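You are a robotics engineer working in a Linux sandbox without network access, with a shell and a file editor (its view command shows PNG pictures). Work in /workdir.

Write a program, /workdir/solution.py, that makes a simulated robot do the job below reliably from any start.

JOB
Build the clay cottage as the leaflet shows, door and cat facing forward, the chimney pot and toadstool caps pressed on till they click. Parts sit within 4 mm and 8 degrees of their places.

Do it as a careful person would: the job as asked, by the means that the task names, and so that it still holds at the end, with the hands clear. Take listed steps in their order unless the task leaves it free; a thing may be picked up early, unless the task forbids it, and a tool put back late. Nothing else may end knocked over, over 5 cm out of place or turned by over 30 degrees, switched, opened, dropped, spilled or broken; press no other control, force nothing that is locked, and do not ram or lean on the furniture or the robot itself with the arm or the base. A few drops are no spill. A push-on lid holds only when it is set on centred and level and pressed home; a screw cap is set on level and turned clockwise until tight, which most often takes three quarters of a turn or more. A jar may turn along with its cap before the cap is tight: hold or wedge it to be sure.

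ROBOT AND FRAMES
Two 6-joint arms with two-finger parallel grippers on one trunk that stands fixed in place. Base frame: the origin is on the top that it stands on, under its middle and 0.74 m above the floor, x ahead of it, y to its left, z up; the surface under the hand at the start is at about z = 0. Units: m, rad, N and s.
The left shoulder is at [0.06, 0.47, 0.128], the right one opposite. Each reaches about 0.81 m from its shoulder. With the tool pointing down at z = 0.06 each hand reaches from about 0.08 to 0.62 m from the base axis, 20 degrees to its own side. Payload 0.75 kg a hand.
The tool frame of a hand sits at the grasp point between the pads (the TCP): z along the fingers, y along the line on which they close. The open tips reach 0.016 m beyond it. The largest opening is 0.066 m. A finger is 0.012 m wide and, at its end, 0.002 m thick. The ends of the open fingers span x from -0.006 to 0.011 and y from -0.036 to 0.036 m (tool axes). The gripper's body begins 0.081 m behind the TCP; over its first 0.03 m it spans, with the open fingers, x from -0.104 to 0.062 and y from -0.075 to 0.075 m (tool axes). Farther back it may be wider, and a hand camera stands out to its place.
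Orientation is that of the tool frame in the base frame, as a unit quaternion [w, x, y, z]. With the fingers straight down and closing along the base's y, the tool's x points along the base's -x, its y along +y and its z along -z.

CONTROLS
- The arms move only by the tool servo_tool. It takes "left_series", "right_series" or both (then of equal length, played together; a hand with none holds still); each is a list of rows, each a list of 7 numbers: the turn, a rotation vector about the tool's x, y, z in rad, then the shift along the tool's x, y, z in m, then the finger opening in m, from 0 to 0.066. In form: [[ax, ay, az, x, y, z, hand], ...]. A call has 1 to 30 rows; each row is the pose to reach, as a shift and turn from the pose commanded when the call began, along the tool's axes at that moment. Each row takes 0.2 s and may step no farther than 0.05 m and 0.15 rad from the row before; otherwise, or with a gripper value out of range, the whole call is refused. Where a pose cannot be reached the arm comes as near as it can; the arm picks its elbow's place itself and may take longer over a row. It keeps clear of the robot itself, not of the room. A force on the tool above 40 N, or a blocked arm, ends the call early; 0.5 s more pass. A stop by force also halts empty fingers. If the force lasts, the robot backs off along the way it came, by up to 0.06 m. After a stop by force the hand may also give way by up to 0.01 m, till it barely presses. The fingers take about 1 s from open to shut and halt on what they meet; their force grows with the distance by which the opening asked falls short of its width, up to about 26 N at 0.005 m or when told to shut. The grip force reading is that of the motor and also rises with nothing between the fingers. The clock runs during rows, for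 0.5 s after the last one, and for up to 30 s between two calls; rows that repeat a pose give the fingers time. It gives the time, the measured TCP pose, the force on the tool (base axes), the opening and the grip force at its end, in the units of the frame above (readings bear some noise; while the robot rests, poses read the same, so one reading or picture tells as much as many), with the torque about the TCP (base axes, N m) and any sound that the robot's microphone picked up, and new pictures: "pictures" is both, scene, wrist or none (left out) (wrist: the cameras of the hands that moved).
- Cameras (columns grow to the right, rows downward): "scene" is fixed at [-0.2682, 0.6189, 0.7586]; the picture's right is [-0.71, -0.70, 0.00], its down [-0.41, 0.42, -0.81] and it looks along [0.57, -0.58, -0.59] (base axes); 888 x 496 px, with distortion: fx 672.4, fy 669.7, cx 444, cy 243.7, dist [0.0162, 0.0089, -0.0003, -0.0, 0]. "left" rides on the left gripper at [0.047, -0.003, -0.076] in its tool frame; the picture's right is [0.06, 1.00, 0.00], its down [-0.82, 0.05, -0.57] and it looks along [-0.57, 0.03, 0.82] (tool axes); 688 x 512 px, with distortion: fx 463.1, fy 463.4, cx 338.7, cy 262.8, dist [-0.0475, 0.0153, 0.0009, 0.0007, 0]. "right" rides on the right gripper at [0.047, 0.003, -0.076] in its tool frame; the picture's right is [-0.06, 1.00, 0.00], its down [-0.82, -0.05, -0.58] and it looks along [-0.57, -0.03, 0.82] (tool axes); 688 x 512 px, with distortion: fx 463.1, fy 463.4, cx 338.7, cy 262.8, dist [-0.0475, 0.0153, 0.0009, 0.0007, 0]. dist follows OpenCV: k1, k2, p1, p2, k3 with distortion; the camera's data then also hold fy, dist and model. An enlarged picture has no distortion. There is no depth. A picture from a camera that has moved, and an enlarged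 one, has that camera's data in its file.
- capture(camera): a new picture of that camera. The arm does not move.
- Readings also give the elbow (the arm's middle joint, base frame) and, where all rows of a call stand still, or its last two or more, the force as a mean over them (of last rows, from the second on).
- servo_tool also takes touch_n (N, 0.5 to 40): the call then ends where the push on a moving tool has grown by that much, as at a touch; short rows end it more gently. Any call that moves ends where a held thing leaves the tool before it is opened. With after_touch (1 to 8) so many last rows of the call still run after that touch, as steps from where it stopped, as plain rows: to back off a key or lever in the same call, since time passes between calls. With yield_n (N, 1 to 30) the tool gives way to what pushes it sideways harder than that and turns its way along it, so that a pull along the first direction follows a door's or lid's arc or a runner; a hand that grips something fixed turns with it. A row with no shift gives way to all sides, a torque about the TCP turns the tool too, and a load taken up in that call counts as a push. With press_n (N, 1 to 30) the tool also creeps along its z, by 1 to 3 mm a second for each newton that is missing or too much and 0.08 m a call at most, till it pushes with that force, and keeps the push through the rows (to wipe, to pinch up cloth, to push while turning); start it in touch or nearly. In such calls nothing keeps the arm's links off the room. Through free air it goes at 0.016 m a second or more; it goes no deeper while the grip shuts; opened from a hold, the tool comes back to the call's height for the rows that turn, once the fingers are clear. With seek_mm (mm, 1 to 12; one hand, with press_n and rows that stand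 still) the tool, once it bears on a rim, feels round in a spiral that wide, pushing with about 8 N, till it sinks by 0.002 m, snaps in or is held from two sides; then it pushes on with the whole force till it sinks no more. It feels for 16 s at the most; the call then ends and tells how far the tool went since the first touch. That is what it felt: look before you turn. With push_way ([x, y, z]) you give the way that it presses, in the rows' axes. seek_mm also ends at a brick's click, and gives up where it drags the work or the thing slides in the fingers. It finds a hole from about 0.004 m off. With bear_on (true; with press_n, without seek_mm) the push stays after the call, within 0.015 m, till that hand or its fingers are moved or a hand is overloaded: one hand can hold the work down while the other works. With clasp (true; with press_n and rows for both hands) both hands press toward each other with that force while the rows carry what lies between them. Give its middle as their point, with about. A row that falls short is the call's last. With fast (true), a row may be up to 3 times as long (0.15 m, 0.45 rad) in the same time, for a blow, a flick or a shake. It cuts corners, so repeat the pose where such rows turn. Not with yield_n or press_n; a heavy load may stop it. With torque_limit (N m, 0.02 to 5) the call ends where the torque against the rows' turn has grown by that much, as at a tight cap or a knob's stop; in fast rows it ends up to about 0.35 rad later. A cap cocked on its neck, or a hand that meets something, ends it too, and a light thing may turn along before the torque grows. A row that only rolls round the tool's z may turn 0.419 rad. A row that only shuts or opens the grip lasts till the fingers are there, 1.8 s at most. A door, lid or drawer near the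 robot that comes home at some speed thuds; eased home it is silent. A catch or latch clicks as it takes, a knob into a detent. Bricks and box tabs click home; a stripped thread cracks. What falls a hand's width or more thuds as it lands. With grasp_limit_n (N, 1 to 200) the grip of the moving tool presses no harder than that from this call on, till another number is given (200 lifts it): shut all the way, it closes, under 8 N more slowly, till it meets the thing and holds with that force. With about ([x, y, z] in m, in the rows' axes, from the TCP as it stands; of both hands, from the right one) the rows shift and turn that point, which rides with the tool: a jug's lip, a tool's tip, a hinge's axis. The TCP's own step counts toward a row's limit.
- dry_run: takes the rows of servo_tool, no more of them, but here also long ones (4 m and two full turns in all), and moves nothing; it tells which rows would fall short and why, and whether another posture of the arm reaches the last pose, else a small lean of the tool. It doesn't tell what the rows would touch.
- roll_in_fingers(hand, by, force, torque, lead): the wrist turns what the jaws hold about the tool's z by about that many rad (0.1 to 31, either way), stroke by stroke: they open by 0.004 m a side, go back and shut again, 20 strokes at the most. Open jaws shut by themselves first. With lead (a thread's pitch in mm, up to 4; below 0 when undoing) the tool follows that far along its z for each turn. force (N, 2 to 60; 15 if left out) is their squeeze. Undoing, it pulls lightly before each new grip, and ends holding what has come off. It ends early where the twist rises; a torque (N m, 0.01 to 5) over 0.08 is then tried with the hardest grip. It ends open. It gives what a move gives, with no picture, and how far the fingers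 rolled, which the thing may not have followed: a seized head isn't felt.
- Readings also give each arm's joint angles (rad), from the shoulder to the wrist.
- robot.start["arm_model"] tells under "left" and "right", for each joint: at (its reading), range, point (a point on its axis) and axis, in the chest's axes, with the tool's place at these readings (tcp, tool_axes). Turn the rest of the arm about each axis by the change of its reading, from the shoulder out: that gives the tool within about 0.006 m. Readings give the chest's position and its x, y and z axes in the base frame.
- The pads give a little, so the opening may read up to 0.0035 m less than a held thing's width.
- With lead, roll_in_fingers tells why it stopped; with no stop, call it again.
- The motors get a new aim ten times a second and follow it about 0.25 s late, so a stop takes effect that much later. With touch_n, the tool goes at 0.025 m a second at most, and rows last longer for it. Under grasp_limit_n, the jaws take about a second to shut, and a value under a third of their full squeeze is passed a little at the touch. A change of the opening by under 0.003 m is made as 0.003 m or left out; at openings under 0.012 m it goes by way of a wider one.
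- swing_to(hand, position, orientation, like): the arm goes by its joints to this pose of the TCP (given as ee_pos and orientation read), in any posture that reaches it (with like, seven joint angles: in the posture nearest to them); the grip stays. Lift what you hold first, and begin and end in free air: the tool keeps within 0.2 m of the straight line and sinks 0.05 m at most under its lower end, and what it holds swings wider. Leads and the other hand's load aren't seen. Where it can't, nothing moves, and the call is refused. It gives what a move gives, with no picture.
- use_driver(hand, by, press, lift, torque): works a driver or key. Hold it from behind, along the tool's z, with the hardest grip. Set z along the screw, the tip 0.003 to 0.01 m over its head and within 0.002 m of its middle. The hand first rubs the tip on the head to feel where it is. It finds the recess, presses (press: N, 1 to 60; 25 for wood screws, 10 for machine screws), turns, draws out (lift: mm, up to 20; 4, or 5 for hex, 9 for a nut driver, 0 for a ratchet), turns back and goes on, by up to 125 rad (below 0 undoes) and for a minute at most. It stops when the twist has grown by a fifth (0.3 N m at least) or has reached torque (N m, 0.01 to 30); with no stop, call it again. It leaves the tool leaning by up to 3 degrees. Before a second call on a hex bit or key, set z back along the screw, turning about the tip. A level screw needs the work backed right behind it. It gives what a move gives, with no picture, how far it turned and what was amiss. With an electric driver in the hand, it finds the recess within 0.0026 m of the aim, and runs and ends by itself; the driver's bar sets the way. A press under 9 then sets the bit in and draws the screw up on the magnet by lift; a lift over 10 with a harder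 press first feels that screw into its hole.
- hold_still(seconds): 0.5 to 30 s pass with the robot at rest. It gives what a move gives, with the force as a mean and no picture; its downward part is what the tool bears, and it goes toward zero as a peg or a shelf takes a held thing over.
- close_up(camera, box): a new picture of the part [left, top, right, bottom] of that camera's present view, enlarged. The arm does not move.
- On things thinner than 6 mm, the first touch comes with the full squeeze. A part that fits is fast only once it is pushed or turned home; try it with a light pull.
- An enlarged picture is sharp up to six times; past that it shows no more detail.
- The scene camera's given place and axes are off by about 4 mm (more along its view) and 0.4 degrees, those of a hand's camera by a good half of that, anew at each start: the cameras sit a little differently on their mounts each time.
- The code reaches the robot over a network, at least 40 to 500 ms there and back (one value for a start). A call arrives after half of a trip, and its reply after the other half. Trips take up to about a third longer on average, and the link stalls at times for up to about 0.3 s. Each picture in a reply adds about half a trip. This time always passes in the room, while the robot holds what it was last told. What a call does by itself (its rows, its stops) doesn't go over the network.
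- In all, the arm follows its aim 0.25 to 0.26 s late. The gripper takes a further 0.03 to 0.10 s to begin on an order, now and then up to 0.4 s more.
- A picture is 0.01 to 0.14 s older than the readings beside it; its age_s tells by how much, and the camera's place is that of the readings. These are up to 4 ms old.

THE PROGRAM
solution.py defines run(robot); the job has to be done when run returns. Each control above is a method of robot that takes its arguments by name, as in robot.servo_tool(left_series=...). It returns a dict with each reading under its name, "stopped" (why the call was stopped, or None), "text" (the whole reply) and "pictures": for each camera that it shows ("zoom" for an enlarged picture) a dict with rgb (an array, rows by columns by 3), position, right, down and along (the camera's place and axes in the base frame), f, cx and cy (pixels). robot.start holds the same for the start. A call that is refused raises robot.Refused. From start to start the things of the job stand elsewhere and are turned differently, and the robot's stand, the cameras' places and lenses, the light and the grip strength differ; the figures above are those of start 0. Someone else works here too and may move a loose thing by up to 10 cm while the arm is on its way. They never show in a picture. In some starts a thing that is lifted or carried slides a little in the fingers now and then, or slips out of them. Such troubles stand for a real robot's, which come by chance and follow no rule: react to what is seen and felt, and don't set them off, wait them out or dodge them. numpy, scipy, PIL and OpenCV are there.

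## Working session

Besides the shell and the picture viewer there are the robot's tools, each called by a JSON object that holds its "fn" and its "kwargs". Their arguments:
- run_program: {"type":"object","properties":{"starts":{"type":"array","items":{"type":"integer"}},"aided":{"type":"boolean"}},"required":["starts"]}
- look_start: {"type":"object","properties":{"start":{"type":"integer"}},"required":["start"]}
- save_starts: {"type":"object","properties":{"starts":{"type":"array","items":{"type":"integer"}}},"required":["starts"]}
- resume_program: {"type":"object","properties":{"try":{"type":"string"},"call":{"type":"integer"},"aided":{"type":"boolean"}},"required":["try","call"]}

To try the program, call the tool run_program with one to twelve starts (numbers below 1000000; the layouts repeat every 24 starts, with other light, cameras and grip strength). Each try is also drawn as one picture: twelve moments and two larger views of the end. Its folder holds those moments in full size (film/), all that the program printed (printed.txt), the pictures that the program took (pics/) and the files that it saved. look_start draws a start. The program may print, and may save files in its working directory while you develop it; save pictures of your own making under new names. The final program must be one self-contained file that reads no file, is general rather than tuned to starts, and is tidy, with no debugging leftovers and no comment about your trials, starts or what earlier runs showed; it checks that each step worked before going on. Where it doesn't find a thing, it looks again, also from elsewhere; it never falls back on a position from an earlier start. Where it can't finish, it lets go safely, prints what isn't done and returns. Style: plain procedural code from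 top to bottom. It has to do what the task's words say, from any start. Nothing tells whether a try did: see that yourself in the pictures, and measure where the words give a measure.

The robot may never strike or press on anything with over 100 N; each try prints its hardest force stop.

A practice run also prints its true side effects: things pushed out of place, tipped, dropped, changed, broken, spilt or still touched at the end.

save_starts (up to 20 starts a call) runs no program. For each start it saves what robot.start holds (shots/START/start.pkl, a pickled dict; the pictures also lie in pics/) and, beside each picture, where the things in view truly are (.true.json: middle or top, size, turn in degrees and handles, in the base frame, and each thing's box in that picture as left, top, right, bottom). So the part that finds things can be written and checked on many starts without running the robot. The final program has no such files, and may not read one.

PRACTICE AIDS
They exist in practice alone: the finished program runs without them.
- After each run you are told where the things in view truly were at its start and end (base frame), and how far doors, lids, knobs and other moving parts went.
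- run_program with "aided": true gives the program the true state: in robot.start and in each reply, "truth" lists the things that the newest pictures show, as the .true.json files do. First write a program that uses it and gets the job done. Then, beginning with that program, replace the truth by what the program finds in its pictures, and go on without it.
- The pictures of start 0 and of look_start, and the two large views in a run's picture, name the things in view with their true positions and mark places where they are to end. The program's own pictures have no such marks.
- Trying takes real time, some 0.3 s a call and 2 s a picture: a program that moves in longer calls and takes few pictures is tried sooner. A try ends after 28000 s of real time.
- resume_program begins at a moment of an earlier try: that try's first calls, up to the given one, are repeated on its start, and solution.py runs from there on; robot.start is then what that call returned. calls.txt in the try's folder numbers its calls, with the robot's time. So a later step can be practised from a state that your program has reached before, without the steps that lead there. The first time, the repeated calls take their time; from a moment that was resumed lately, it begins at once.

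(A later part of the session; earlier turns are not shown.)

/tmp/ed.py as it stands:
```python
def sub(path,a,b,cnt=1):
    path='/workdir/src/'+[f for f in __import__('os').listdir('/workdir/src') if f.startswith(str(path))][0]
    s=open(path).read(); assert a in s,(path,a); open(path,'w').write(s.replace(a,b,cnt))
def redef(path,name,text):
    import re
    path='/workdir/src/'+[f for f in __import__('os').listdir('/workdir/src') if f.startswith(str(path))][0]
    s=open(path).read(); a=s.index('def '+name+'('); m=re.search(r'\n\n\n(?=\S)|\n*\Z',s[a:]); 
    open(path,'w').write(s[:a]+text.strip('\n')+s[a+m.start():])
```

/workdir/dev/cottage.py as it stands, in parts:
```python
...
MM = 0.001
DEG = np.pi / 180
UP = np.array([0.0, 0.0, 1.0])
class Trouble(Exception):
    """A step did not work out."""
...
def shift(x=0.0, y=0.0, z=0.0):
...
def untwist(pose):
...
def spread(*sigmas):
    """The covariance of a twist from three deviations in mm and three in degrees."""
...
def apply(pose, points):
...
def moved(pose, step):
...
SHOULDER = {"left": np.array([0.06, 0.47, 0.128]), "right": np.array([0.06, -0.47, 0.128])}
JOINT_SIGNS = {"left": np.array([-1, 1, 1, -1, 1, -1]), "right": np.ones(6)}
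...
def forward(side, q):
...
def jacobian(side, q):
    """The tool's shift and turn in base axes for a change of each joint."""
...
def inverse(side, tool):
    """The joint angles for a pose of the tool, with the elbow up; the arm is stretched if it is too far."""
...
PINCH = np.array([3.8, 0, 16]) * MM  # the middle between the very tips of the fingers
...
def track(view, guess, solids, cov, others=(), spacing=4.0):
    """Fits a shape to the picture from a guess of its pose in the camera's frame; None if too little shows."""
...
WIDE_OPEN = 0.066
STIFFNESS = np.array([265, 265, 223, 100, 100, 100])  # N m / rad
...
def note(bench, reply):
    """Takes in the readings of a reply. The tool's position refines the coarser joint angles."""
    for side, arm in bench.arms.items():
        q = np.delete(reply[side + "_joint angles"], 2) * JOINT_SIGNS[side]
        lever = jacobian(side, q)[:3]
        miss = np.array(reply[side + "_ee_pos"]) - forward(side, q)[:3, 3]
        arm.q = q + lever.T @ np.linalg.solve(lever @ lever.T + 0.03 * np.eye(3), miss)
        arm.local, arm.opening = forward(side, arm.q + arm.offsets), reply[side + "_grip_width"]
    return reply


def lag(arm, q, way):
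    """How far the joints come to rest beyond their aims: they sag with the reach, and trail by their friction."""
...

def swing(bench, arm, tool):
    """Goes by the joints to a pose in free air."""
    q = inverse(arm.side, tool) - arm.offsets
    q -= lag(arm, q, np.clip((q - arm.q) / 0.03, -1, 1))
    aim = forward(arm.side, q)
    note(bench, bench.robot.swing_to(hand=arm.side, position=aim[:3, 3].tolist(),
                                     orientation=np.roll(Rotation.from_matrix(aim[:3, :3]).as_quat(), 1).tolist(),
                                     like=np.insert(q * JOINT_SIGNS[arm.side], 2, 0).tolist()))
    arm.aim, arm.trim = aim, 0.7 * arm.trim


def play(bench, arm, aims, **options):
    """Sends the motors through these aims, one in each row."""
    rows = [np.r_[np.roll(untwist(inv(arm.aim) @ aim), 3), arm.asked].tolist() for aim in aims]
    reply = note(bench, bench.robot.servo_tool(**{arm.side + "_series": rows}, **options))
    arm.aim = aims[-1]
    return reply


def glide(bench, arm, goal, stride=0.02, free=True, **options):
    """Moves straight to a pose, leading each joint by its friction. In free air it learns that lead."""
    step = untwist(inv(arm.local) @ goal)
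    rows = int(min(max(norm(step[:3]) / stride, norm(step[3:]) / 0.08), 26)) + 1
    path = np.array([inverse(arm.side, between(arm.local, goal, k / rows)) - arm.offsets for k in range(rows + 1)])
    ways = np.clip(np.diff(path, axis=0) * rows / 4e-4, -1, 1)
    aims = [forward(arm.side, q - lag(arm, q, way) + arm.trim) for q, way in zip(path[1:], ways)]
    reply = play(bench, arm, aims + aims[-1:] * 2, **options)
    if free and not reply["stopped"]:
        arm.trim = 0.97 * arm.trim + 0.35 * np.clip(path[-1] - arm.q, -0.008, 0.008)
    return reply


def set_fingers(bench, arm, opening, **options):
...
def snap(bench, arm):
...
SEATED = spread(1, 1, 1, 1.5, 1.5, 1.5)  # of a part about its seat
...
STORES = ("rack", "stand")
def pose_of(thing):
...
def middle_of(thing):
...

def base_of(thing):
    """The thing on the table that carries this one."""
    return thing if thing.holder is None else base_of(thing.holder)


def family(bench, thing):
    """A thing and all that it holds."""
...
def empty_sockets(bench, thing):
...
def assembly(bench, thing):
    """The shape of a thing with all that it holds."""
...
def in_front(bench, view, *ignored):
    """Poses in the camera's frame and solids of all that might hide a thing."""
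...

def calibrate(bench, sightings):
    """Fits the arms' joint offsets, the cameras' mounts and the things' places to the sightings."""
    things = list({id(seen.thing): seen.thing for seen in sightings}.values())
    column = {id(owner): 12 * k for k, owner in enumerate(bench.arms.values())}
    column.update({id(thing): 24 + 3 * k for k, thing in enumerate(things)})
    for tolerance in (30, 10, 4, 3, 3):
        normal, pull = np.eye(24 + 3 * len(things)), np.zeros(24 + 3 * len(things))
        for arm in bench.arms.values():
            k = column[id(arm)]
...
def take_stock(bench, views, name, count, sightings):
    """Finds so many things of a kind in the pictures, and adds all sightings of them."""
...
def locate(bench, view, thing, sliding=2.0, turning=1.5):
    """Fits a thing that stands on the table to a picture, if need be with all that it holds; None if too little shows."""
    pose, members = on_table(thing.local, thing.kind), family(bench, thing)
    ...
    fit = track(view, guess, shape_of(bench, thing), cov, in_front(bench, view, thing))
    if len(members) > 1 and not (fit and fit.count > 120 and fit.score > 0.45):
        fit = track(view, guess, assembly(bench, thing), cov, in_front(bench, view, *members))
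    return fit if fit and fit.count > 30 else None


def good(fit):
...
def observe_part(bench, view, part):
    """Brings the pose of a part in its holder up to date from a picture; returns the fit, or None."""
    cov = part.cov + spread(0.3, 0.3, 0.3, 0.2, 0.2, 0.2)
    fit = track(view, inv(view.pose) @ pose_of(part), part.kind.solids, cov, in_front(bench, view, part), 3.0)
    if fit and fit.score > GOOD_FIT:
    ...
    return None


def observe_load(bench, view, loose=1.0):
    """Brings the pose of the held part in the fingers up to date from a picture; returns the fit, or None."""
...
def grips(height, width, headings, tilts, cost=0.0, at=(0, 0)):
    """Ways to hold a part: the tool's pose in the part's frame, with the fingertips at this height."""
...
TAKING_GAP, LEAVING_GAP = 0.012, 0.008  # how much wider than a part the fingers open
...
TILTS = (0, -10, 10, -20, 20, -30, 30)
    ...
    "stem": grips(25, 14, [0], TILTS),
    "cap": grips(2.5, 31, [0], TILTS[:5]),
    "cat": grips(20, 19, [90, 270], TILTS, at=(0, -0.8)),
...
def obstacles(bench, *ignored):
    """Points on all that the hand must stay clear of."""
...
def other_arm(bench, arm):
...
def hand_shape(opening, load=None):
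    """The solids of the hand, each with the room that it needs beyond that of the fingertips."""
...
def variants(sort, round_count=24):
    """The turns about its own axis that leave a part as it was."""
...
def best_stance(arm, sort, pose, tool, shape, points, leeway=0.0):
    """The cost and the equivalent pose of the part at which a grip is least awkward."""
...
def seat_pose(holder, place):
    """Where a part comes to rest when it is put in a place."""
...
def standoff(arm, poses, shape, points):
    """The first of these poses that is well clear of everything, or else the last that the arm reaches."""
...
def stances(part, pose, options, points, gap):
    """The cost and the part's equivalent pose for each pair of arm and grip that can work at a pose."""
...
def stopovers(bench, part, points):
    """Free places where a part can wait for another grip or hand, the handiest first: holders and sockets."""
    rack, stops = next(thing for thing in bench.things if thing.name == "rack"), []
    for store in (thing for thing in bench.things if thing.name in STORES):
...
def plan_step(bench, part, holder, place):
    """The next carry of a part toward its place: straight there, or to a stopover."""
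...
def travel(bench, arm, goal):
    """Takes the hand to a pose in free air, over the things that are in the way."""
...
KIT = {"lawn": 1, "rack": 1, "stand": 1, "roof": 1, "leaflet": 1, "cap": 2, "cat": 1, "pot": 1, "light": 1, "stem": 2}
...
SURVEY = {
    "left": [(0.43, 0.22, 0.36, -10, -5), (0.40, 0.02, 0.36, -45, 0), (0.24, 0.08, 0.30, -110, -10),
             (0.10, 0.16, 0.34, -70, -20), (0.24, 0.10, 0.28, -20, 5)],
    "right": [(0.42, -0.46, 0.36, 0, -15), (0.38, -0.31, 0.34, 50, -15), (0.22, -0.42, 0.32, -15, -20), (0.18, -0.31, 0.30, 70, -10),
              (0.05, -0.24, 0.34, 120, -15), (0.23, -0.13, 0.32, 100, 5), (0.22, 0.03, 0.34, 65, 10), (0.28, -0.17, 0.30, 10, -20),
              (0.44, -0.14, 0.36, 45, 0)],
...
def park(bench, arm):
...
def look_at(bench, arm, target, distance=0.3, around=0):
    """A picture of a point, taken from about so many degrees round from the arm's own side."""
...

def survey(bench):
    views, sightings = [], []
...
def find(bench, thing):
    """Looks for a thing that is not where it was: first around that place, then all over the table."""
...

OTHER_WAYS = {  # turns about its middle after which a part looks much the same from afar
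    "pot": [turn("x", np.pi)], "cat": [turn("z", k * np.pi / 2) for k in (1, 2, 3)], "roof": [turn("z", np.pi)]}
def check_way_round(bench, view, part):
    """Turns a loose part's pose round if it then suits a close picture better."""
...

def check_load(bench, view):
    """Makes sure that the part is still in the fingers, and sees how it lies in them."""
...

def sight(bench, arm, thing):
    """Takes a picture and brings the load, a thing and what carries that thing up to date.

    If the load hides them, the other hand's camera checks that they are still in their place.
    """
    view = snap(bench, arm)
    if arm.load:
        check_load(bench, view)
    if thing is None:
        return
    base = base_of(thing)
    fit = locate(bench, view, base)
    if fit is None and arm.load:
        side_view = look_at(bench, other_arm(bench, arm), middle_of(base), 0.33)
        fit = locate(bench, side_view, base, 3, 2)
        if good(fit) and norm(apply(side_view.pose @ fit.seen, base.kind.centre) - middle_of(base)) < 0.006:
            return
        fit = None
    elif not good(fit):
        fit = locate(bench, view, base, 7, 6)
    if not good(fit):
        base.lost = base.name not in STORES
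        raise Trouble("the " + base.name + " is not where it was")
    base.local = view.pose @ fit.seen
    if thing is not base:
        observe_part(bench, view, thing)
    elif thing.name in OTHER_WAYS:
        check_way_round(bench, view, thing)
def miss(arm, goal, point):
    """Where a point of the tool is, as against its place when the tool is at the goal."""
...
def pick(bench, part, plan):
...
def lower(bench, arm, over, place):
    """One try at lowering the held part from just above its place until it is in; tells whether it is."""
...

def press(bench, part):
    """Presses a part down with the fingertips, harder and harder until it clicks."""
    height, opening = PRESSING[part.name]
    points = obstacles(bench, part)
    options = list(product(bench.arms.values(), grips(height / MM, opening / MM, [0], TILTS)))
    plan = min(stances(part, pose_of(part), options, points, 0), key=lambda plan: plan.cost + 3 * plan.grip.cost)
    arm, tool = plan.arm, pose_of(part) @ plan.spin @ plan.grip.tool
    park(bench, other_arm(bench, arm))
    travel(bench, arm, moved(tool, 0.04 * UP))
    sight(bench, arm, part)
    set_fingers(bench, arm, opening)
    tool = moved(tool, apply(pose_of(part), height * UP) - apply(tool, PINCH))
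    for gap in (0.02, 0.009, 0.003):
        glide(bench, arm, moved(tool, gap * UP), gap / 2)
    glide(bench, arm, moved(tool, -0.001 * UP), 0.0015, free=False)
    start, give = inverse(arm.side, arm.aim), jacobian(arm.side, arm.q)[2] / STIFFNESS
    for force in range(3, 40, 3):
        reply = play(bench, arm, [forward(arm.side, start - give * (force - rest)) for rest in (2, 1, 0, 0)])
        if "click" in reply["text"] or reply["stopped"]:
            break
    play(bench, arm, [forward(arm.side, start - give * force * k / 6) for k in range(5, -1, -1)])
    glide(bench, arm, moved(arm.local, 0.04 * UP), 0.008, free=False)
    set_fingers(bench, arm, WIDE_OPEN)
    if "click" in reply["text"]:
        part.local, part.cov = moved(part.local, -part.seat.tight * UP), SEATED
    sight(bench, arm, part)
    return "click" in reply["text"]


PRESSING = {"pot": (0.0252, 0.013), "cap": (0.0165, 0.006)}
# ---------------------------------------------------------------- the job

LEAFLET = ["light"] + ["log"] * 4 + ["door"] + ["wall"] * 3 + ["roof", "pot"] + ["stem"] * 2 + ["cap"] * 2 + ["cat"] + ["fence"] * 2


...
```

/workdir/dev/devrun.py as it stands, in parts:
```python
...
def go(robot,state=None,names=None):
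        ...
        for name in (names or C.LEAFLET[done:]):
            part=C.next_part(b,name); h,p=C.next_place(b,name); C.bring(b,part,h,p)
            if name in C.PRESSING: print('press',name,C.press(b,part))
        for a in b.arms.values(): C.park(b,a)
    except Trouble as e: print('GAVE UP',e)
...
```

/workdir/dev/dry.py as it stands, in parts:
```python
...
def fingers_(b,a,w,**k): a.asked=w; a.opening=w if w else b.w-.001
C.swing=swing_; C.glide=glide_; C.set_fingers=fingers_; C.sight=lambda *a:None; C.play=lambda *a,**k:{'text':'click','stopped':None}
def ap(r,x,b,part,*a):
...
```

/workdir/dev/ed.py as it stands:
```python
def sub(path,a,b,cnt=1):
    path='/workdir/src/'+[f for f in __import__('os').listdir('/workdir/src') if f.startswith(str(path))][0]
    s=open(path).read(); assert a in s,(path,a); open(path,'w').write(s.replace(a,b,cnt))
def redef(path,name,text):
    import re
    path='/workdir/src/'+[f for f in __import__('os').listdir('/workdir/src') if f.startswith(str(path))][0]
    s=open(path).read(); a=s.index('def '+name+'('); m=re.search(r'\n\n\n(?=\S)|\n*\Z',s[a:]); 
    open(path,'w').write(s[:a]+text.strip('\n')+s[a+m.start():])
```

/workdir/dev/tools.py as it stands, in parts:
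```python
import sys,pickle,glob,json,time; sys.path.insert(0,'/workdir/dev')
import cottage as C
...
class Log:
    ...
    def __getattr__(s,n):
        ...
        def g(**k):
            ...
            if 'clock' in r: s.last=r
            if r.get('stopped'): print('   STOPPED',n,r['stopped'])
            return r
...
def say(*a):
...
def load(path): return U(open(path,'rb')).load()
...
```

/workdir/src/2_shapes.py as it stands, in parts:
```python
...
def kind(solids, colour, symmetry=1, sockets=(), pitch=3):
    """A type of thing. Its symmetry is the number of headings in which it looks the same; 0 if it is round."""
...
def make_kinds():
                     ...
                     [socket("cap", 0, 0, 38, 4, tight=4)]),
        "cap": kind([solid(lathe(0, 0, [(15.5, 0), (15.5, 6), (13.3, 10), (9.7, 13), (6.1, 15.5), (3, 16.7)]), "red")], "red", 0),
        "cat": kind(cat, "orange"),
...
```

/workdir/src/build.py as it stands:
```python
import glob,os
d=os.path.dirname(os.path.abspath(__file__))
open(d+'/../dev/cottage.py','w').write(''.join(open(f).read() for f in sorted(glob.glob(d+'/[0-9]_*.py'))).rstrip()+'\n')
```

```bash
cd /workdir && cat > src/8_job.py <<'E'
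# ---------------------------------------------------------------- the job

LEAFLET = ["light"] + ["log"] * 4 + ["door"] + ["wall"] * 3 + ["roof", "pot"] + ["stem"] * 2 + ["cap"] * 2 + ["cat"] + ["fence"] * 2


def next_place(bench, name):
    """A holder and an empty socket of the cottage that takes such a part."""
    return next((holder, place) for holder in family(bench, the(bench, "lawn")) for place in empty_sockets(bench, holder) if place.holds == name)


def next_part(bench, name):
    parts = [thing for thing in bench.things if thing.name == name and base_of(thing).name != "lawn"]
    return min(parts, key=lambda part: norm(middle_of(part) - SHOULDER["right"]))


def make_safe(bench):
    """After a trouble: notes what has left the fingers, and lifts the hands off the work."""
    for arm in bench.arms.values():
        if arm.load:
            set_fingers(bench, arm, 0)
            notice_loss(arm)
        if not arm.load and arm.asked == 0:
            set_fingers(bench, arm, arm.opening + TAKING_GAP)
        if arm.local[2, 3] < 0.17:
            glide(bench, arm, moved(arm.local, 0.045 * UP), 0.008, free=False)


def bring(bench, part, holder, place):
    """Carries a part to its place, by way of stopovers if need be, and tries again after troubles."""
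    misfits = 0
    for _ in range(12):
        try:
            for thing in bench.things:
                if thing.lost and thing.holder is None:
                    find(bench, thing)
            if any(arm.load is part for arm in bench.arms.values()):
                goals = [(holder, place)][misfits:] + stopovers(bench, part, obstacles(bench, part))
                store, stop = next((goal for goal in goals if spin_for(bench, part, *goal) is not None), goals[0])
            else:
                plan, store, stop = plan_step(bench, part, holder, place)
                if part.name == "roof" and stop is place:
                    scout(bench, plan.arm, holder, place)
                pick(bench, part, plan)
            misfits = int(not put(bench, part, store, stop))
            if part.seat is place and part.holder is holder:
                return
        except Trouble as trouble:
            print("Trying again, because", trouble)
            make_safe(bench)
    raise Trouble("the " + part.name + " could not be fitted")


def fit_part(bench, name):
    part, (holder, place) = next_part(bench, name), next_place(bench, name)
    bring(bench, part, holder, place)
    if place.tight and not any(press(bench, part) for _ in range(3)):
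        raise Trouble("the " + name + " does not click")


def offset(part):
    """How far a part is from its place: the distance of its middle, and the angle."""
    wrong = min((untwist(shift(*-part.kind.centre) @ inv(part.seat.seat @ spin) @ part.local @ shift(*part.kind.centre))
                 for spin in variants(part.kind, 360)), key=lambda step: norm(step[3:]))
    return norm(wrong[:3]), norm(wrong[3:])


def inspect(bench, arounds):
    """Looks the cottage over from some sides; returns the parts that are out of place or were not seen."""
    arm, lawn = bench.arms["right"], the(bench, "lawn")
    park(bench, other_arm(bench, arm))
    parts, fits = family(bench, lawn)[1:], []
    for around in arounds:
        view = look_at(bench, arm, middle_of(lawn) + 0.03 * UP, 0.3, around)
        update_base(bench, view, lawn)
        fits += [(part, observe_part(bench, view, part)) for part in parts]
    print("inspect", [(part.name, round(offset(part)[0] * 1000, 1), round(offset(part)[1] / DEG, 1), [fit and round(fit.score, 2) for other, fit in fits if other is part]) for part in parts])
E
python3 - <<'E'
import sys; sys.path.insert(0,'/workdir/dev')
from ed import *
sub(2,'[(15.5, 0), (15.5, 6), (13.3, 10), (9.7, 13), (6.1, 15.5), (3, 16.7)]','[(16, 0), (16, 6), (14.6, 9), (12.7, 12), (9.2, 14.6), (5.2, 16.4), (2, 17.2)]')
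sub(6,'grips(2.5, 31,','grips(2.5, 32,')
sub(4,'''    note(bench, bench.robot.swing_to(hand=arm.side, position=aim[:3, 3].tolist(),
                                     orientation=np.roll(Rotation.from_matrix(aim[:3, :3]).as_quat(), 1).tolist(),
                                     like=np.insert(q * JOINT_SIGNS[arm.side], 2, 0).tolist()))
    arm.aim, arm.trim = aim, 0.7 * arm.trim
''','''    arm.trim = 0.7 * arm.trim
    arrive(bench, arm, aim, bench.robot.swing_to(hand=arm.side, position=aim[:3, 3].tolist(),
                                                 orientation=np.roll(Rotation.from_matrix(aim[:3, :3]).as_quat(), 1).tolist(),
                                                 like=np.insert(q * JOINT_SIGNS[arm.side], 2, 0).tolist()))
''')
sub(4,'def swing(','''def arrive(bench, arm, aim, reply):
    """Takes in the reply to a move. After an early stop the motors' aim is known only roughly."""
    note(bench, reply)
    arm.aim = aim
    if reply["stopped"]:
        arm.aim = forward(arm.side, arm.q - lag(arm, arm.q, 0))
        raise Trouble("the " + arm.side + " hand was stopped: " + reply["stopped"])
    return reply


def swing(''')
sub(4,'''    reply = note(bench, bench.robot.servo_tool(**{arm.side + "_series": rows}, **options))
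    arm.aim = aims[-1]
    return reply
''','''    return arrive(bench, arm, aims[-1], bench.robot.servo_tool(**{arm.side + "_series": rows}, **options))
''')
sub(4,'if free and not reply["stopped"]:','if free:')
sub(4,'''reply[side + "_grip_width"]
    return reply
''','''reply[side + "_grip_width"]
''')
sub(5,'def base_of(','''def the(bench, name):
    return next(thing for thing in bench.things if thing.name == name)


def base_of(''')
sub(6,'''next(thing for thing in bench.things if thing.name == "rack")''','''the(bench, "rack")''')
sub(5,'''    if len(members) > 1 and not (fit and fit.count > 120 and fit.score > 0.45):
        fit = track(view, guess, assembly(bench, thing), cov, in_front(bench, view, *members))
    return fit if fit and fit.count > 30 else None
''','''    fits = [fit] if fit and fit.count > 60 else []
    if len(members) > 1 and not (fits and fit.score > 0.45):
        fit = track(view, guess, assembly(bench, thing), cov, in_front(bench, view, *members))
    fits += [fit] if fit and fit.count > 30 else []
    return max(fits, key=lambda fit: fit.score, default=None)
''')
sub(5,'''    cov = part.cov + spread(0.3, 0.3, 0.3, 0.2, 0.2, 0.2)
''','''    cov = part.cov + (spread(1.5, 1.5, 0.3, 0.2, 0.2, 2) if part.name == "roof" else spread(0.3, 0.3, 0.3, 0.2, 0.2, 0.2))
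''')
redef(7,'check_load','''
def notice_loss(arm):
    """Tells whether the load has left the fingers; if so, it is lost somewhere below them."""
    part = arm.load
    if arm.opening > part.width - 0.004:
        return False
    part.holder, part.local, part.lost, arm.load = None, pose_of(part), True, None
    return True


def check_load(bench, view):
    """Makes sure that the part is still in the fingers, and sees how it lies in them."""
    name = view.arm.load.name
    if notice_loss(view.arm):
        raise Trouble("the " + name + " is not in the fingers")
    if not (observe_load(bench, view) or observe_load(bench, view, 4)):
        raise Trouble("the " + name + " has shifted in the fingers")


def update_base(bench, view, base):
    """Brings a thing on the table up to date from a picture, which has to show it about where it was."""
    fit = locate(bench, view, base)
    if not good(fit):
        fit = locate(bench, view, base, 7, 6)
    if not good(fit):
        base.lost = base.name not in STORES
        raise Trouble("the " + base.name + " is not where it was")
    base.local = view.pose @ fit.seen


def witness(bench, arm, base):
    """Has the other hand's camera check that a thing which this hand's load hides is still in its place."""
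    view = look_at(bench, other_arm(bench, arm), middle_of(base), 0.33)
    fit = locate(bench, view, base, 3, 2)
    if not good(fit) or norm(apply(view.pose @ fit.seen, base.kind.centre) - middle_of(base)) > 0.006:
        base.lost = base.name not in STORES
        raise Trouble("the " + base.name + " is not where it was")
''')
redef(7,'sight','''
def sight(bench, arm, thing):
    """Takes a picture and brings the load, a thing and what carries that thing up to date."""
    view = snap(bench, arm)
    if arm.load:
        check_load(bench, view)
    if thing is None:
        return
    base = base_of(thing)
    if arm.load and arm.load.name == "roof":
        if base.name == "lawn":
            witness(bench, arm, base)
        return
    update_base(bench, view, base)
    for part in family(bench, base)[1:]:
        if part is thing or part is thing.holder or part.name == "roof":
            observe_part(bench, view, part)
    if thing is base and thing.name in OTHER_WAYS:
        check_way_round(bench, view, thing)


def scout(bench, arm, holder, place):
    """Looks at a place with the empty hand that is going to bring a part there."""
    park(bench, other_arm(bench, arm))
    set_fingers(bench, arm, WIDE_OPEN)
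    update_base(bench, look_at(bench, arm, seat_pose(holder, place)[:3, 3] - 0.04 * UP, 0.23), base_of(holder))
''')
redef(7,'put','''
def spin_for(bench, part, holder, place):
    """The turn about its axis with which the held part goes best into a place, or None if the hand cannot put it there."""
    seat, shape = seat_pose(holder, place), hand_shape(part.width + LEAVING_GAP)
    cost, pose = best_stance(part.holder, part.kind, seat, inv(part.local), shape, obstacles(bench, part), -0.002)
    return inv(seat) @ pose if cost < np.inf else None


def put(bench, part, holder, place):
    """Lines the held part up over a place by sight, lowers it in and lets go; tells whether it went in."""
    arm, spin = part.holder, spin_for(bench, part, holder, place)
    if spin is None:
        raise Trouble("the " + part.name + " cannot be put there as it is held")

    def over(height):
        return moved(seat_pose(holder, place) @ spin, (place.depth + height) * UP) @ inv(part.local)

    def height():
        return miss(arm, over(0), part.local[:3, 3])[2]

    park(bench, other_arm(bench, arm))
    hovers = [over(height) for height in np.arange(0.04, 0.1, 0.01)]
    travel(bench, arm, standoff(arm, hovers, hand_shape(arm.opening, part), obstacles(bench, part)))
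    sight(bench, arm, holder)
    glide(bench, arm, over(height() - 0.007), 0.004)
    glide(bench, arm, over(0.011), 0.008)
    for _ in range(4):
        sight(bench, arm, holder)
        if lower(bench, arm, over, place):
            if place.depth:
                part.holder, part.local, part.seat, part.cov = holder, moved(place.seat, place.tight * UP) @ spin, place, SEATED
            else:
                part.holder, part.local = None, seat_pose(holder, place) @ spin
            let_go(bench, arm, part)
            sight(bench, arm, part)
            return True
        glide(bench, arm, moved(arm.local, (0.012 - height()) * UP), 0.004, free=False)
    glide(bench, arm, hovers[0], 0.008)
    return False
''')
redef(7,'let_go','''
def let_go(bench, arm, part):
    """Opens the fingers a little, draws them back and opens them wide."""
    arm.load = None
    set_fingers(bench, arm, part.width + LEAVING_GAP)
    glide(bench, arm, arm.local @ shift(z=-0.015), 0.005, free=False)
    glide(bench, arm, arm.local @ shift(z=-0.035))
    set_fingers(bench, arm, WIDE_OPEN)
''')
redef(7,'press','''
def press(bench, part):
    """Presses a part down with the fingertips, harder and harder; tells whether it clicked."""
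    height, opening = PRESSING[part.name]
    options = list(product(bench.arms.values(), grips(height / MM, opening / MM, [0], TILTS)))
    plan = min(stances(part, pose_of(part), options, obstacles(bench, part), 0), key=lambda plan: plan.cost + 3 * plan.grip.cost)
    arm, tool = plan.arm, pose_of(part) @ plan.spin @ plan.grip.tool
    park(bench, other_arm(bench, arm))
    travel(bench, arm, moved(tool, 0.04 * UP))
    sight(bench, arm, part)
    set_fingers(bench, arm, opening)
    tool = moved(tool, apply(pose_of(part), height * UP) - apply(tool, PINCH))
    for gap in (0.02, 0.009, 0.003):
        glide(bench, arm, moved(tool, gap * UP), gap / 2)
    glide(bench, arm, moved(tool, -0.0015 * UP), 0.0015, free=False)
    start, lever = inverse(arm.side, arm.aim), jacobian(arm.side, arm.q)
    for force in range(3, 43, 3):
        start = start - np.linalg.solve(lever, np.r_[0.6 * miss(arm, tool, PINCH)[:2].clip(-0.001, 0.001), 0, 0, 0, 0]) * (force < 16)
        reply = play(bench, arm, [forward(arm.side, start - lever[2] / STIFFNESS * (force - rest)) for rest in (2, 1, 0, 0)])
        clicked = any(word in str(reply.get("heard")) for word in ("snap", "click"))
        if clicked or reply[arm.side + "_wrist_force"][2] > 34:
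            break
    play(bench, arm, [forward(arm.side, start - lever[2] / STIFFNESS * force * k / 6) for k in range(5, -1, -1)])
    glide(bench, arm, moved(arm.local, 0.04 * UP), 0.008, free=False)
    set_fingers(bench, arm, WIDE_OPEN)
    if clicked:
        part.local, part.cov = moved(part.local, -part.seat.tight * UP), SEATED
    sight(bench, arm, part)
    return clicked
''')
sub(7,'''


PRESSING = {"pot": (0.0252, 0.013), "cap": (0.0165, 0.006)}
''','\n')
sub(7,'OTHER_WAYS = {','''PRESSING = {"pot": (0.0252, 0.013), "cap": (0.0168, 0.006)}  # the height at which the fingertips bear, and their opening
OTHER_WAYS = {''')
sub(7,'''    calibrate(bench, sightings)
''','''    for around, side in product((70, -70), ("right", "left")):
        for x, y, *_ in SURVEY[side]:
            if missing(bench):
                park(bench, other_arm(bench, bench.arms[side]))
                views.append(look_at(bench, bench.arms[side], np.array([x, y, 0]), 0.3, around))
                for name in missing(bench):
                    take_stock(bench, views[-1:], name, KIT[name], sightings)
    if set(missing(bench)) - {"leaflet"}:
        raise Trouble("not found: " + ", ".join(missing(bench)))
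    calibrate(bench, sightings)
''')
sub(7,'def survey(','''def missing(bench):
    return [name for name, count in KIT.items() if sum(thing.name == name for thing in bench.things) < count]


def survey(''')
s=open('/workdir/dev/devrun.py').read()
a=s.index("            part=C.next_part"); b=s.index("        for a in b.arms")
s=s[:a]+"            C.fit_part(b,name)\n        C.inspect(b,(-60,60))\n"+s[b:]
open('/workdir/dev/devrun.py','w').write(s)
s=open('/workdir/dev/tools.py').read()
s=s.replace("print('   STOPPED',n,r['stopped'])","say('   STOPPED #%d'%(len(s.calls)+s.base),n,r['stopped'],r.get('heard'))")
open('/workdir/dev/tools.py','w').write(s)
E
python3 src/build.py; cat > solution.py <<'E'
import sys; sys.path.insert(0,'/workdir/dev')
import devrun
def run(robot): devrun.go(robot)
E
sed -i "s/C.play=lambda \*a,\*\*k:{'text':'click','stopped':None}/C.play=lambda *a,**k:{'heard':'snap'}; C.scout=lambda *a:None/; s/part=C.next_part(b,name); h,p=C.next_place(b,name); C.bring(b,part,h,p)/part=C.next_part(b,name); h,p=C.next_place(b,name); C.fit_part(b,name)/; /if name in C.PRESSING/d" dev/dry.py; OMP_NUM_THREADS=1 python3 dev/dry.py 3
```

```text
3 56s lightL10:10 logR0:2 logR0:2 logR0:2 logR0:2 doorR20:4 wallL20:4 wallL20:4 wallL30:4 roofR30:4 potL45:4 stemR20:3 stemR20:4 capR10:6 capR10:5 catR10:4 fenceR40:8 fenceL10:3>rack fenceR10:4
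```

{"fn": "run_program", "kwargs": {"starts": [0,1,2,4,5,7]}}

```text
start 0: the program ran to its end; ended at 1294 s after 633 calls; force stops 0; side effects: none; picture: runs/018_start0/film.png
truly, at the start (base frame, m): cottage lawn middle [0.162, -0.131, 0.008], turned 13.0 degrees; battery tea light middle [0.14, 0.02, 0.018], turned 72.0 degrees; blue door wall middle [0.215, 0.004, 0.039], turned 0.0 degrees; window wall middle [0.215, 0.039, 0.039], turned 0.0 degrees; window wall middle [0.215, 0.073, 0.039], turned 0.0 degrees; window wall middle [0.215, 0.107, 0.039], turned 0.0 degrees; corner log middle [0.196, -0.346, 0.039], turned -90.0 degrees; corner log middle [0.196, -0.39, 0.039], turned -90.0 degrees; corner log middle [0.244, -0.346, 0.039], turned -90.0 degrees; corner log middle [0.244, -0.39, 0.039], turned -90.0 degrees; cottage roof middle [0.383, 0.071, 0.028], turned -69.0 degrees; toadstool stem middle [0.392, -0.391, 0.023], turned 164.0 degrees; toadstool stem middle [0.221, -0.26, 0.023], turned 39.0 degrees; picket fence middle [0.215, 0.175, 0.024], turned 0.0 degrees; picket fence middle [0.215, 0.141, 0.024], turned 0.0 degrees; cat figure middle [0.329, -0.238, 0.026], turned 105.0 degrees
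truly, at the end (base frame, m): cottage lawn middle [0.162, -0.131, 0.008], turned 13.0 degrees; window wall middle [0.125, -0.087, 0.039], turned 13.0 degrees; window wall middle [0.099, -0.131, 0.039], turned -76.0 degrees; window wall middle [0.169, -0.114, 0.039], turned -77.0 degrees; corner log middle [0.091, -0.096, 0.039], turned -47.0 degrees; corner log middle [0.107, -0.166, 0.039], turned -17.0 degrees; corner log middle [0.161, -0.079, 0.039], turned -62.0 degrees; corner log middle [0.178, -0.149, 0.039], turned -122.0 degrees; cottage roof middle [0.134, -0.123, 0.094], turned 12.0 degrees; toadstool stem middle [0.209, -0.069, 0.028], turned -117.0 degrees; toadstool stem middle [0.231, -0.111, 0.028], turned 38.0 degrees; picket fence middle [0.215, 0.175, 0.024], turned 0.0 degrees; picket fence middle [0.215, 0.141, 0.024], turned 0.0 degrees; cat figure middle [0.124, -0.002, 0.026], turned 99.0 degrees; chimney pot middle [0.163, -0.086, 0.12], turned 45.0 degrees; toadstool cap middle [0.209, -0.069, 0.052], turned -101.0 degrees
Trying again, because the pot lies otherwise than expected
Trying again, because the pot lies otherwise than expected
Trying again, because the stem has shifted in the fingers
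Trying again, because no hand can carry the cat to its place
Trying again, because no hand can carry the cat to its place
Trying again, because no hand can carry the cat to its place
Trying again, because no hand can carry the cat to its place
Trying again, because no hand can carry the cat to its place
Trying again, because no hand can carry the cat to its place
Trying again, because no hand can carry the cat to its place
Trying again, because no hand can carry the cat to its place
Trying again, because no hand can carry the cat to its place
Trying again, because no hand can carry the cat to its place
GAVE UP the cat could not be fitted
calls 633 clock 1293.6

start 1: the program ran to its end; ended at 896 s after 565 calls; force stops 0; side effects: cot stem1 is still touched; picture: runs/018_start1/film.png
truly, at the start (base frame, m): cottage lawn middle [0.335, -0.113, 0.008], turned -101.0 degrees; battery tea light middle [0.099, 0.131, 0.018], turned 47.0 degrees; blue door wall middle [0.215, 0.054, 0.039], turned 0.0 degrees; window wall middle [0.215, 0.089, 0.039], turned 0.0 degrees; window wall middle [0.215, 0.123, 0.039], turned 0.0 degrees; window wall middle [0.215, 0.157, 0.039], turned 0.0 degrees; corner log middle [0.196, -0.296, 0.039], turned -90.0 degrees; corner log middle [0.196, -0.34, 0.039], turned -90.0 degrees; corner log middle [0.244, -0.296, 0.039], turned -90.0 degrees; corner log middle [0.244, -0.34, 0.039], turned -90.0 degrees; cottage roof middle [0.35, 0.252, 0.028], turned 146.0 degrees; toadstool stem middle [0.329, -0.249, 0.023], turned 116.0 degrees; toadstool stem middle [0.255, -0.444, 0.023], turned -103.0 degrees; picket fence middle [0.215, 0.225, 0.024], turned 0.0 degrees; picket fence middle [0.215, 0.191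, 0.024], turned 0.0 degrees; cat figure middle [0.021, -0.147, 0.026], turned 128.0 degrees
truly, at the end (base frame, m): cottage lawn middle [0.335, -0.112, 0.008], turned -101.0 degrees; blue door wall middle [0.317, -0.084, 0.039], turned -101.0 degrees; window wall middle [0.361, -0.055, 0.039], turned -11.0 degrees; corner log middle [0.397, -0.062, 0.039], turned -25.0 degrees; corner log middle [0.326, -0.048, 0.039], turned -71.0 degrees; corner log middle [0.312, -0.119, 0.039], turned -130.0 degrees; cottage roof middle [0.355, -0.09, 0.094], turned -101.0 degrees; toadstool stem middle [0.096, -0.002, 0.108], turned -121.0 degrees; picket fence middle [0.215, 0.225, 0.024], turned 0.0 degrees; picket fence middle [0.215, 0.191, 0.024], turned 0.0 degrees; cat figure middle [0.021, -0.147, 0.026], turned 128.0 degrees; chimney pot middle [0.378, -0.131, 0.12], turned -84.0 degrees; toadstool cap middle [0.437, -0.31, 0.009], turned 61.0 degrees; toadstool cap middle [0.433, -0.488, 0.009], turned 71.0 degrees; orange t-shirt middle [0.288, 0.585, 0.022], its own corners (two of the hem, then the upper outer ends) [[0.338, 0.608, 0.003], [0.284, 0.579, 0.002], [0.256, 0.647, 0.001], [0.332, 0.47, 0.002]], the middle of its top edge [0.243, 0.55, 0.002], 22% lying open
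Trying again, because the stem has shifted in the fingers
Trying again, because the stem has shifted in the fingers
Trying again, because the stem has shifted in the fingers
Trying again, because the stem has shifted in the fingers
Trying again, because the stem has shifted in the fingers
Trying again, because the stem has shifted in the fingers
Trying again, because the stem has shifted in the fingers
Trying again, because the stem has shifted in the fingers
Trying again, because the stem has shifted in the fingers
Trying again, because the stem has shifted in the fingers
Trying again, because the stem has shifted in the fingers
GAVE UP the stem could not be fitted
calls 565 clock 895.6

start 2: the program ran to its end; ended at 1017 s after 606 calls; force stops 0; side effects: cot wall0 is still touched; picture: runs/018_start2/film.png
truly, at the start (base frame, m): cottage lawn middle [0.267, -0.117, 0.008], turned -86.0 degrees; battery tea light middle [0.349, 0.201, 0.018], turned 86.0 degrees; blue door wall middle [0.215, 0.054, 0.039], turned 0.0 degrees; window wall middle [0.215, 0.089, 0.039], turned 0.0 degrees; window wall middle [0.215, 0.123, 0.039], turned 0.0 degrees; window wall middle [0.215, 0.157, 0.039], turned 0.0 degrees; corner log middle [0.196, -0.296, 0.039], turned -90.0 degrees; corner log middle [0.196, -0.34, 0.039], turned -90.0 degrees; corner log middle [0.244, -0.296, 0.039], turned -90.0 degrees; corner log middle [0.244, -0.34, 0.039], turned -90.0 degrees; cottage roof middle [0.355, 0.062, 0.028], turned -78.0 degrees; toadstool stem middle [-0.01, -0.246, 0.023], turned 115.0 degrees; toadstool stem middle [0.406, -0.224, 0.023], turned -111.0 degrees; picket fence middle [0.215, 0.225, 0.024], turned 0.0 degrees;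 picket fence middle [0.215, 0.191, 0.024], turned 0.0 degrees; cat figure middle [0.331, -0.32, 0.026], turned -19.0 degrees
truly, at the end (base frame, m): cottage lawn middle [0.267, -0.118, 0.008], turned -86.0 degrees; battery tea light middle [0.28, -0.093, 0.023], turned 172.0 degrees; blue door wall middle [0.245, -0.093, 0.09], turned -85.0 degrees; window wall middle [0.215, 0.089, 0.039], turned 0.0 degrees; window wall middle [0.215, 0.123, 0.039], turned 0.0 degrees; window wall middle [0.215, 0.157, 0.039], turned 0.0 degrees; corner log middle [0.314, -0.054, 0.039], turned -41.0 degrees; corner log middle [0.241, -0.059, 0.039], turned -142.0 degrees; corner log middle [0.318, -0.125, 0.039], turned -101.0 degrees; corner log middle [0.247, -0.133, 0.039], turned -120.0 degrees; cottage roof middle [0.355, 0.062, 0.028], turned -78.0 degrees; toadstool stem middle [-0.01, -0.246, 0.023], turned 115.0 degrees; toadstool stem middle [0.406, -0.224, 0.023], turned -111.0 degrees; picket fence middle [0.215, 0.225, 0.024], turned 0.0 degrees; picket fence middle [0.215, 0.191, 0.024], turned 0.0 degrees; cat figure middle [0.331, -0.32, 0.026], turned -19.0 degrees
Trying again, because the rack is not where it was
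Trying again, because the rack is not where it was
GAVE UP the door could not be fitted
calls 606 clock 1017.0

start 4: the program ran to its end; ended at 831 s after 538 calls; force stops 0; side effects: none; picture: runs/018_start4/film.png
truly, at the start (base frame, m): cottage lawn middle [0.31, -0.127, 0.008], turned -74.0 degrees; battery tea light middle [0.032, 0.167, 0.018], turned 60.0 degrees; blue door wall middle [0.215, 0.054, 0.039], turned 0.0 degrees; window wall middle [0.215, 0.089, 0.039], turned 0.0 degrees; window wall middle [0.215, 0.123, 0.039], turned 0.0 degrees; window wall middle [0.215, 0.157, 0.039], turned 0.0 degrees; corner log middle [0.196, -0.296, 0.039], turned -90.0 degrees; corner log middle [0.196, -0.34, 0.039], turned -90.0 degrees; corner log middle [0.244, -0.296, 0.039], turned -90.0 degrees; corner log middle [0.244, -0.34, 0.039], turned -90.0 degrees; cottage roof middle [0.472, 0.22, 0.028], turned 151.0 degrees; toadstool stem middle [0.354, -0.412, 0.023], turned -175.0 degrees; toadstool stem middle [0.381, -0.276, 0.023], turned 43.0 degrees; picket fence middle [0.215, 0.225, 0.024], turned 0.0 degrees; picket fence middle [0.215, 0.191, 0.024], turned 0.0 degrees; cat figure middle [0.164, -0.187, 0.026], turned -27.0 degrees
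truly, at the end (base frame, m): cottage lawn middle [0.31, -0.127, 0.008], turned -74.0 degrees; battery tea light middle [0.318, -0.098, 0.023], turned -29.0 degrees; blue door wall middle [0.282, -0.109, 0.039], turned -74.0 degrees; window wall middle [0.352, -0.088, 0.039], turned -74.0 degrees; window wall middle [0.307, -0.064, 0.039], turned 16.0 degrees; window wall middle [0.327, -0.134, 0.039], turned 16.0 degrees; corner log middle [0.342, -0.054, 0.039], turned -29.0 degrees; corner log middle [0.273, -0.075, 0.039], turned -119.0 degrees; corner log middle [0.362, -0.124, 0.039], turned -88.0 degrees; corner log middle [0.293, -0.144, 0.039], turned -134.0 degrees; cottage roof middle [0.228, 0.081, 0.044], turned 60.0 degrees; toadstool stem middle [0.354, -0.412, 0.023], turned -175.0 degrees; picket fence middle [0.215, 0.225, 0.024], turned 0.0 degrees; picket fence middle [0.215, 0.191, 0.024], turned 0.0 degrees; cat figure middle [0.164, -0.187, 0.026], turned -27.0 degrees; chimney pot middle [0.174, -0.102, 0.009], turned 173.0 degrees
Trying again, because the light is not where it was
Trying again, because the door has shifted in the fingers
Trying again, because the roof is not where it was
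Trying again, because something keeps the fingers from the roof
Trying again, because something keeps the fingers from the roof
Trying again, because something keeps the fingers from the roof
Trying again, because something keeps the fingers from the roof
Trying again, because something keeps the fingers from the roof
Trying again, because something keeps the fingers from the roof
Trying again, because the roof lies otherwise than expected
Trying again, because the roof is not where it was
Trying again, because the roof lies otherwise than expected
Trying again, because something keeps the fingers from the roof
Trying again, because something keeps the fingers from the roof
GAVE UP the roof could not be fitted
calls 538 clock 830.6

start 5: the program ran to its end; ended at 636 s after 382 calls; force stops 0; side effects: cot wall3 is still touched; picture: runs/018_start5/film.png
truly, at the start (base frame, m): cottage lawn middle [0.178, -0.155, 0.008], turned 180.0 degrees; battery tea light middle [0.061, 0.07, 0.018], turned 24.0 degrees; blue door wall middle [0.215, 0.054, 0.039], turned 0.0 degrees; window wall middle [0.215, 0.089, 0.039], turned 0.0 degrees; window wall middle [0.215, 0.123, 0.039], turned 0.0 degrees; window wall middle [0.215, 0.157, 0.039], turned 0.0 degrees; corner log middle [0.196, -0.296, 0.039], turned -90.0 degrees; corner log middle [0.196, -0.34, 0.039], turned -90.0 degrees; corner log middle [0.244, -0.296, 0.039], turned -90.0 degrees; corner log middle [0.244, -0.34, 0.039], turned -90.0 degrees; cottage roof middle [0.357, 0.111, 0.028], turned 50.0 degrees; toadstool stem middle [0.305, -0.242, 0.023], turned -93.0 degrees; toadstool stem middle [0.143, -0.269, 0.023], turned -105.0 degrees; picket fence middle [0.215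, 0.225, 0.024], turned 0.0 degrees; picket fence middle [0.215, 0.191, 0.024], turned 0.0 degrees; cat figure middle [0.295, -0.308, 0.026], turned 174.0 degrees
truly, at the end (base frame, m): cottage lawn middle [0.178, -0.155, 0.008], turned 180.0 degrees; battery tea light middle [0.203, -0.17, 0.023], turned 13.0 degrees; blue door wall middle [0.203, -0.13, 0.039], turned 180.0 degrees; window wall middle [0.203, -0.206, 0.039], turned 0.0 degrees; window wall middle [0.239, -0.17, 0.039], turned -90.0 degrees; window wall middle [0.213, 0.055, 0.13], turned 0.0 degrees; corner log middle [0.239, -0.206, 0.039], turned -37.0 degrees; corner log middle [0.239, -0.134, 0.039], turned -131.0 degrees; corner log middle [0.167, -0.206, 0.039], turned -45.0 degrees; corner log middle [0.167, -0.134, 0.039], turned -56.0 degrees; cottage roof middle [0.357, 0.111, 0.028], turned 50.0 degrees; toadstool stem middle [0.305, -0.242, 0.023], turned -93.0 degrees; toadstool stem middle [0.143, -0.269, 0.023], turned -105.0 degrees; picket fence middle [0.215, 0.225, 0.024], turned 0.0 degrees; cat figure middle [0.295, -0.308, 0.026], turned 174.0 degrees; chimney pot middle [0.099, -0.005, 0.009], turned 160.0 degrees
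Trying again, because the door has shifted in the fingers
Trying again, because the wall has shifted in the fingers
Trying again, because the wall has shifted in the fingers
Trying again, because the wall has shifted in the fingers
Trying again, because the wall has shifted in the fingers
Trying again, because the wall has shifted in the fingers
Trying again, because the wall has shifted in the fingers
Trying again, because the wall has shifted in the fingers
Trying again, because the wall has shifted in the fingers
Trying again, because the wall has shifted in the fingers
Trying again, because the wall has shifted in the fingers
Trying again, because the wall has shifted in the fingers
GAVE UP the wall could not be fitted
calls 380 clock 636.1

start 7: the program ran to its end; ended at 1126 s after 619 calls; force stops 0; side effects: cot wall0 is still touched; picture: runs/018_start7/film.png
truly, at the start (base frame, m): cottage lawn middle [0.286, -0.109, 0.008], turned -89.0 degrees; battery tea light middle [0.493, 0.159, 0.018], turned 115.0 degrees; blue door wall middle [0.265, 0.054, 0.039], turned 0.0 degrees; window wall middle [0.265, 0.089, 0.039], turned 0.0 degrees; window wall middle [0.265, 0.123, 0.039], turned 0.0 degrees; window wall middle [0.265, 0.157, 0.039], turned 0.0 degrees; corner log middle [0.246, -0.296, 0.039], turned -90.0 degrees; corner log middle [0.246, -0.34, 0.039], turned -90.0 degrees; corner log middle [0.294, -0.296, 0.039], turned -90.0 degrees; corner log middle [0.294, -0.34, 0.039], turned -90.0 degrees; cottage roof middle [0.387, 0.089, 0.028], turned -83.0 degrees; toadstool stem middle [0.325, -0.444, 0.023], turned -18.0 degrees; toadstool stem middle [0.429, -0.263, 0.023], turned 114.0 degrees; cat figure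 middle [0.44, -0.097, 0.026], turned -175.0 degrees; chimney pot middle [0.401, -0.215, 0.009], turned -127.0 degrees; toadstool cap middle [0.401, -0.443, 0.009], turned 150.0 degrees
truly, at the end (base frame, m): cottage lawn middle [0.286, -0.109, 0.008], turned -89.0 degrees; battery tea light middle [0.3, -0.083, 0.023], turned 49.0 degrees; blue door wall middle [0.27, 0.055, 0.084], turned 2.0 degrees; window wall middle [0.265, 0.089, 0.039], turned 0.0 degrees; window wall middle [0.265, 0.123, 0.039], turned 0.0 degrees; window wall middle [0.265, 0.157, 0.039], turned 0.0 degrees; corner log middle [0.336, -0.047, 0.039], turned -44.0 degrees; corner log middle [0.264, -0.049, 0.039], turned -134.0 degrees; cottage roof middle [0.387, 0.089, 0.028], turned -83.0 degrees; toadstool stem middle [0.325, -0.444, 0.023], turned -18.0 degrees; toadstool stem middle [0.429, -0.263, 0.023], turned 114.0 degrees; picket fence middle [0.265, 0.225, 0.024], turned 0.0 degrees; picket fence middle [0.265, 0.191, 0.024], turned 0.0 degrees; cat figure middle [0.44, -0.097, 0.026], turned -175.0 degrees; chimney pot middle [0.401, -0.215, 0.009], turned -127.0 degrees; toadstool cap middle [0.401, -0.443, 0.009], turned 150.0 degrees
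Trying again, because the light has shifted in the fingers
GAVE UP the door could not be fitted
calls 619 clock 1125.9
```

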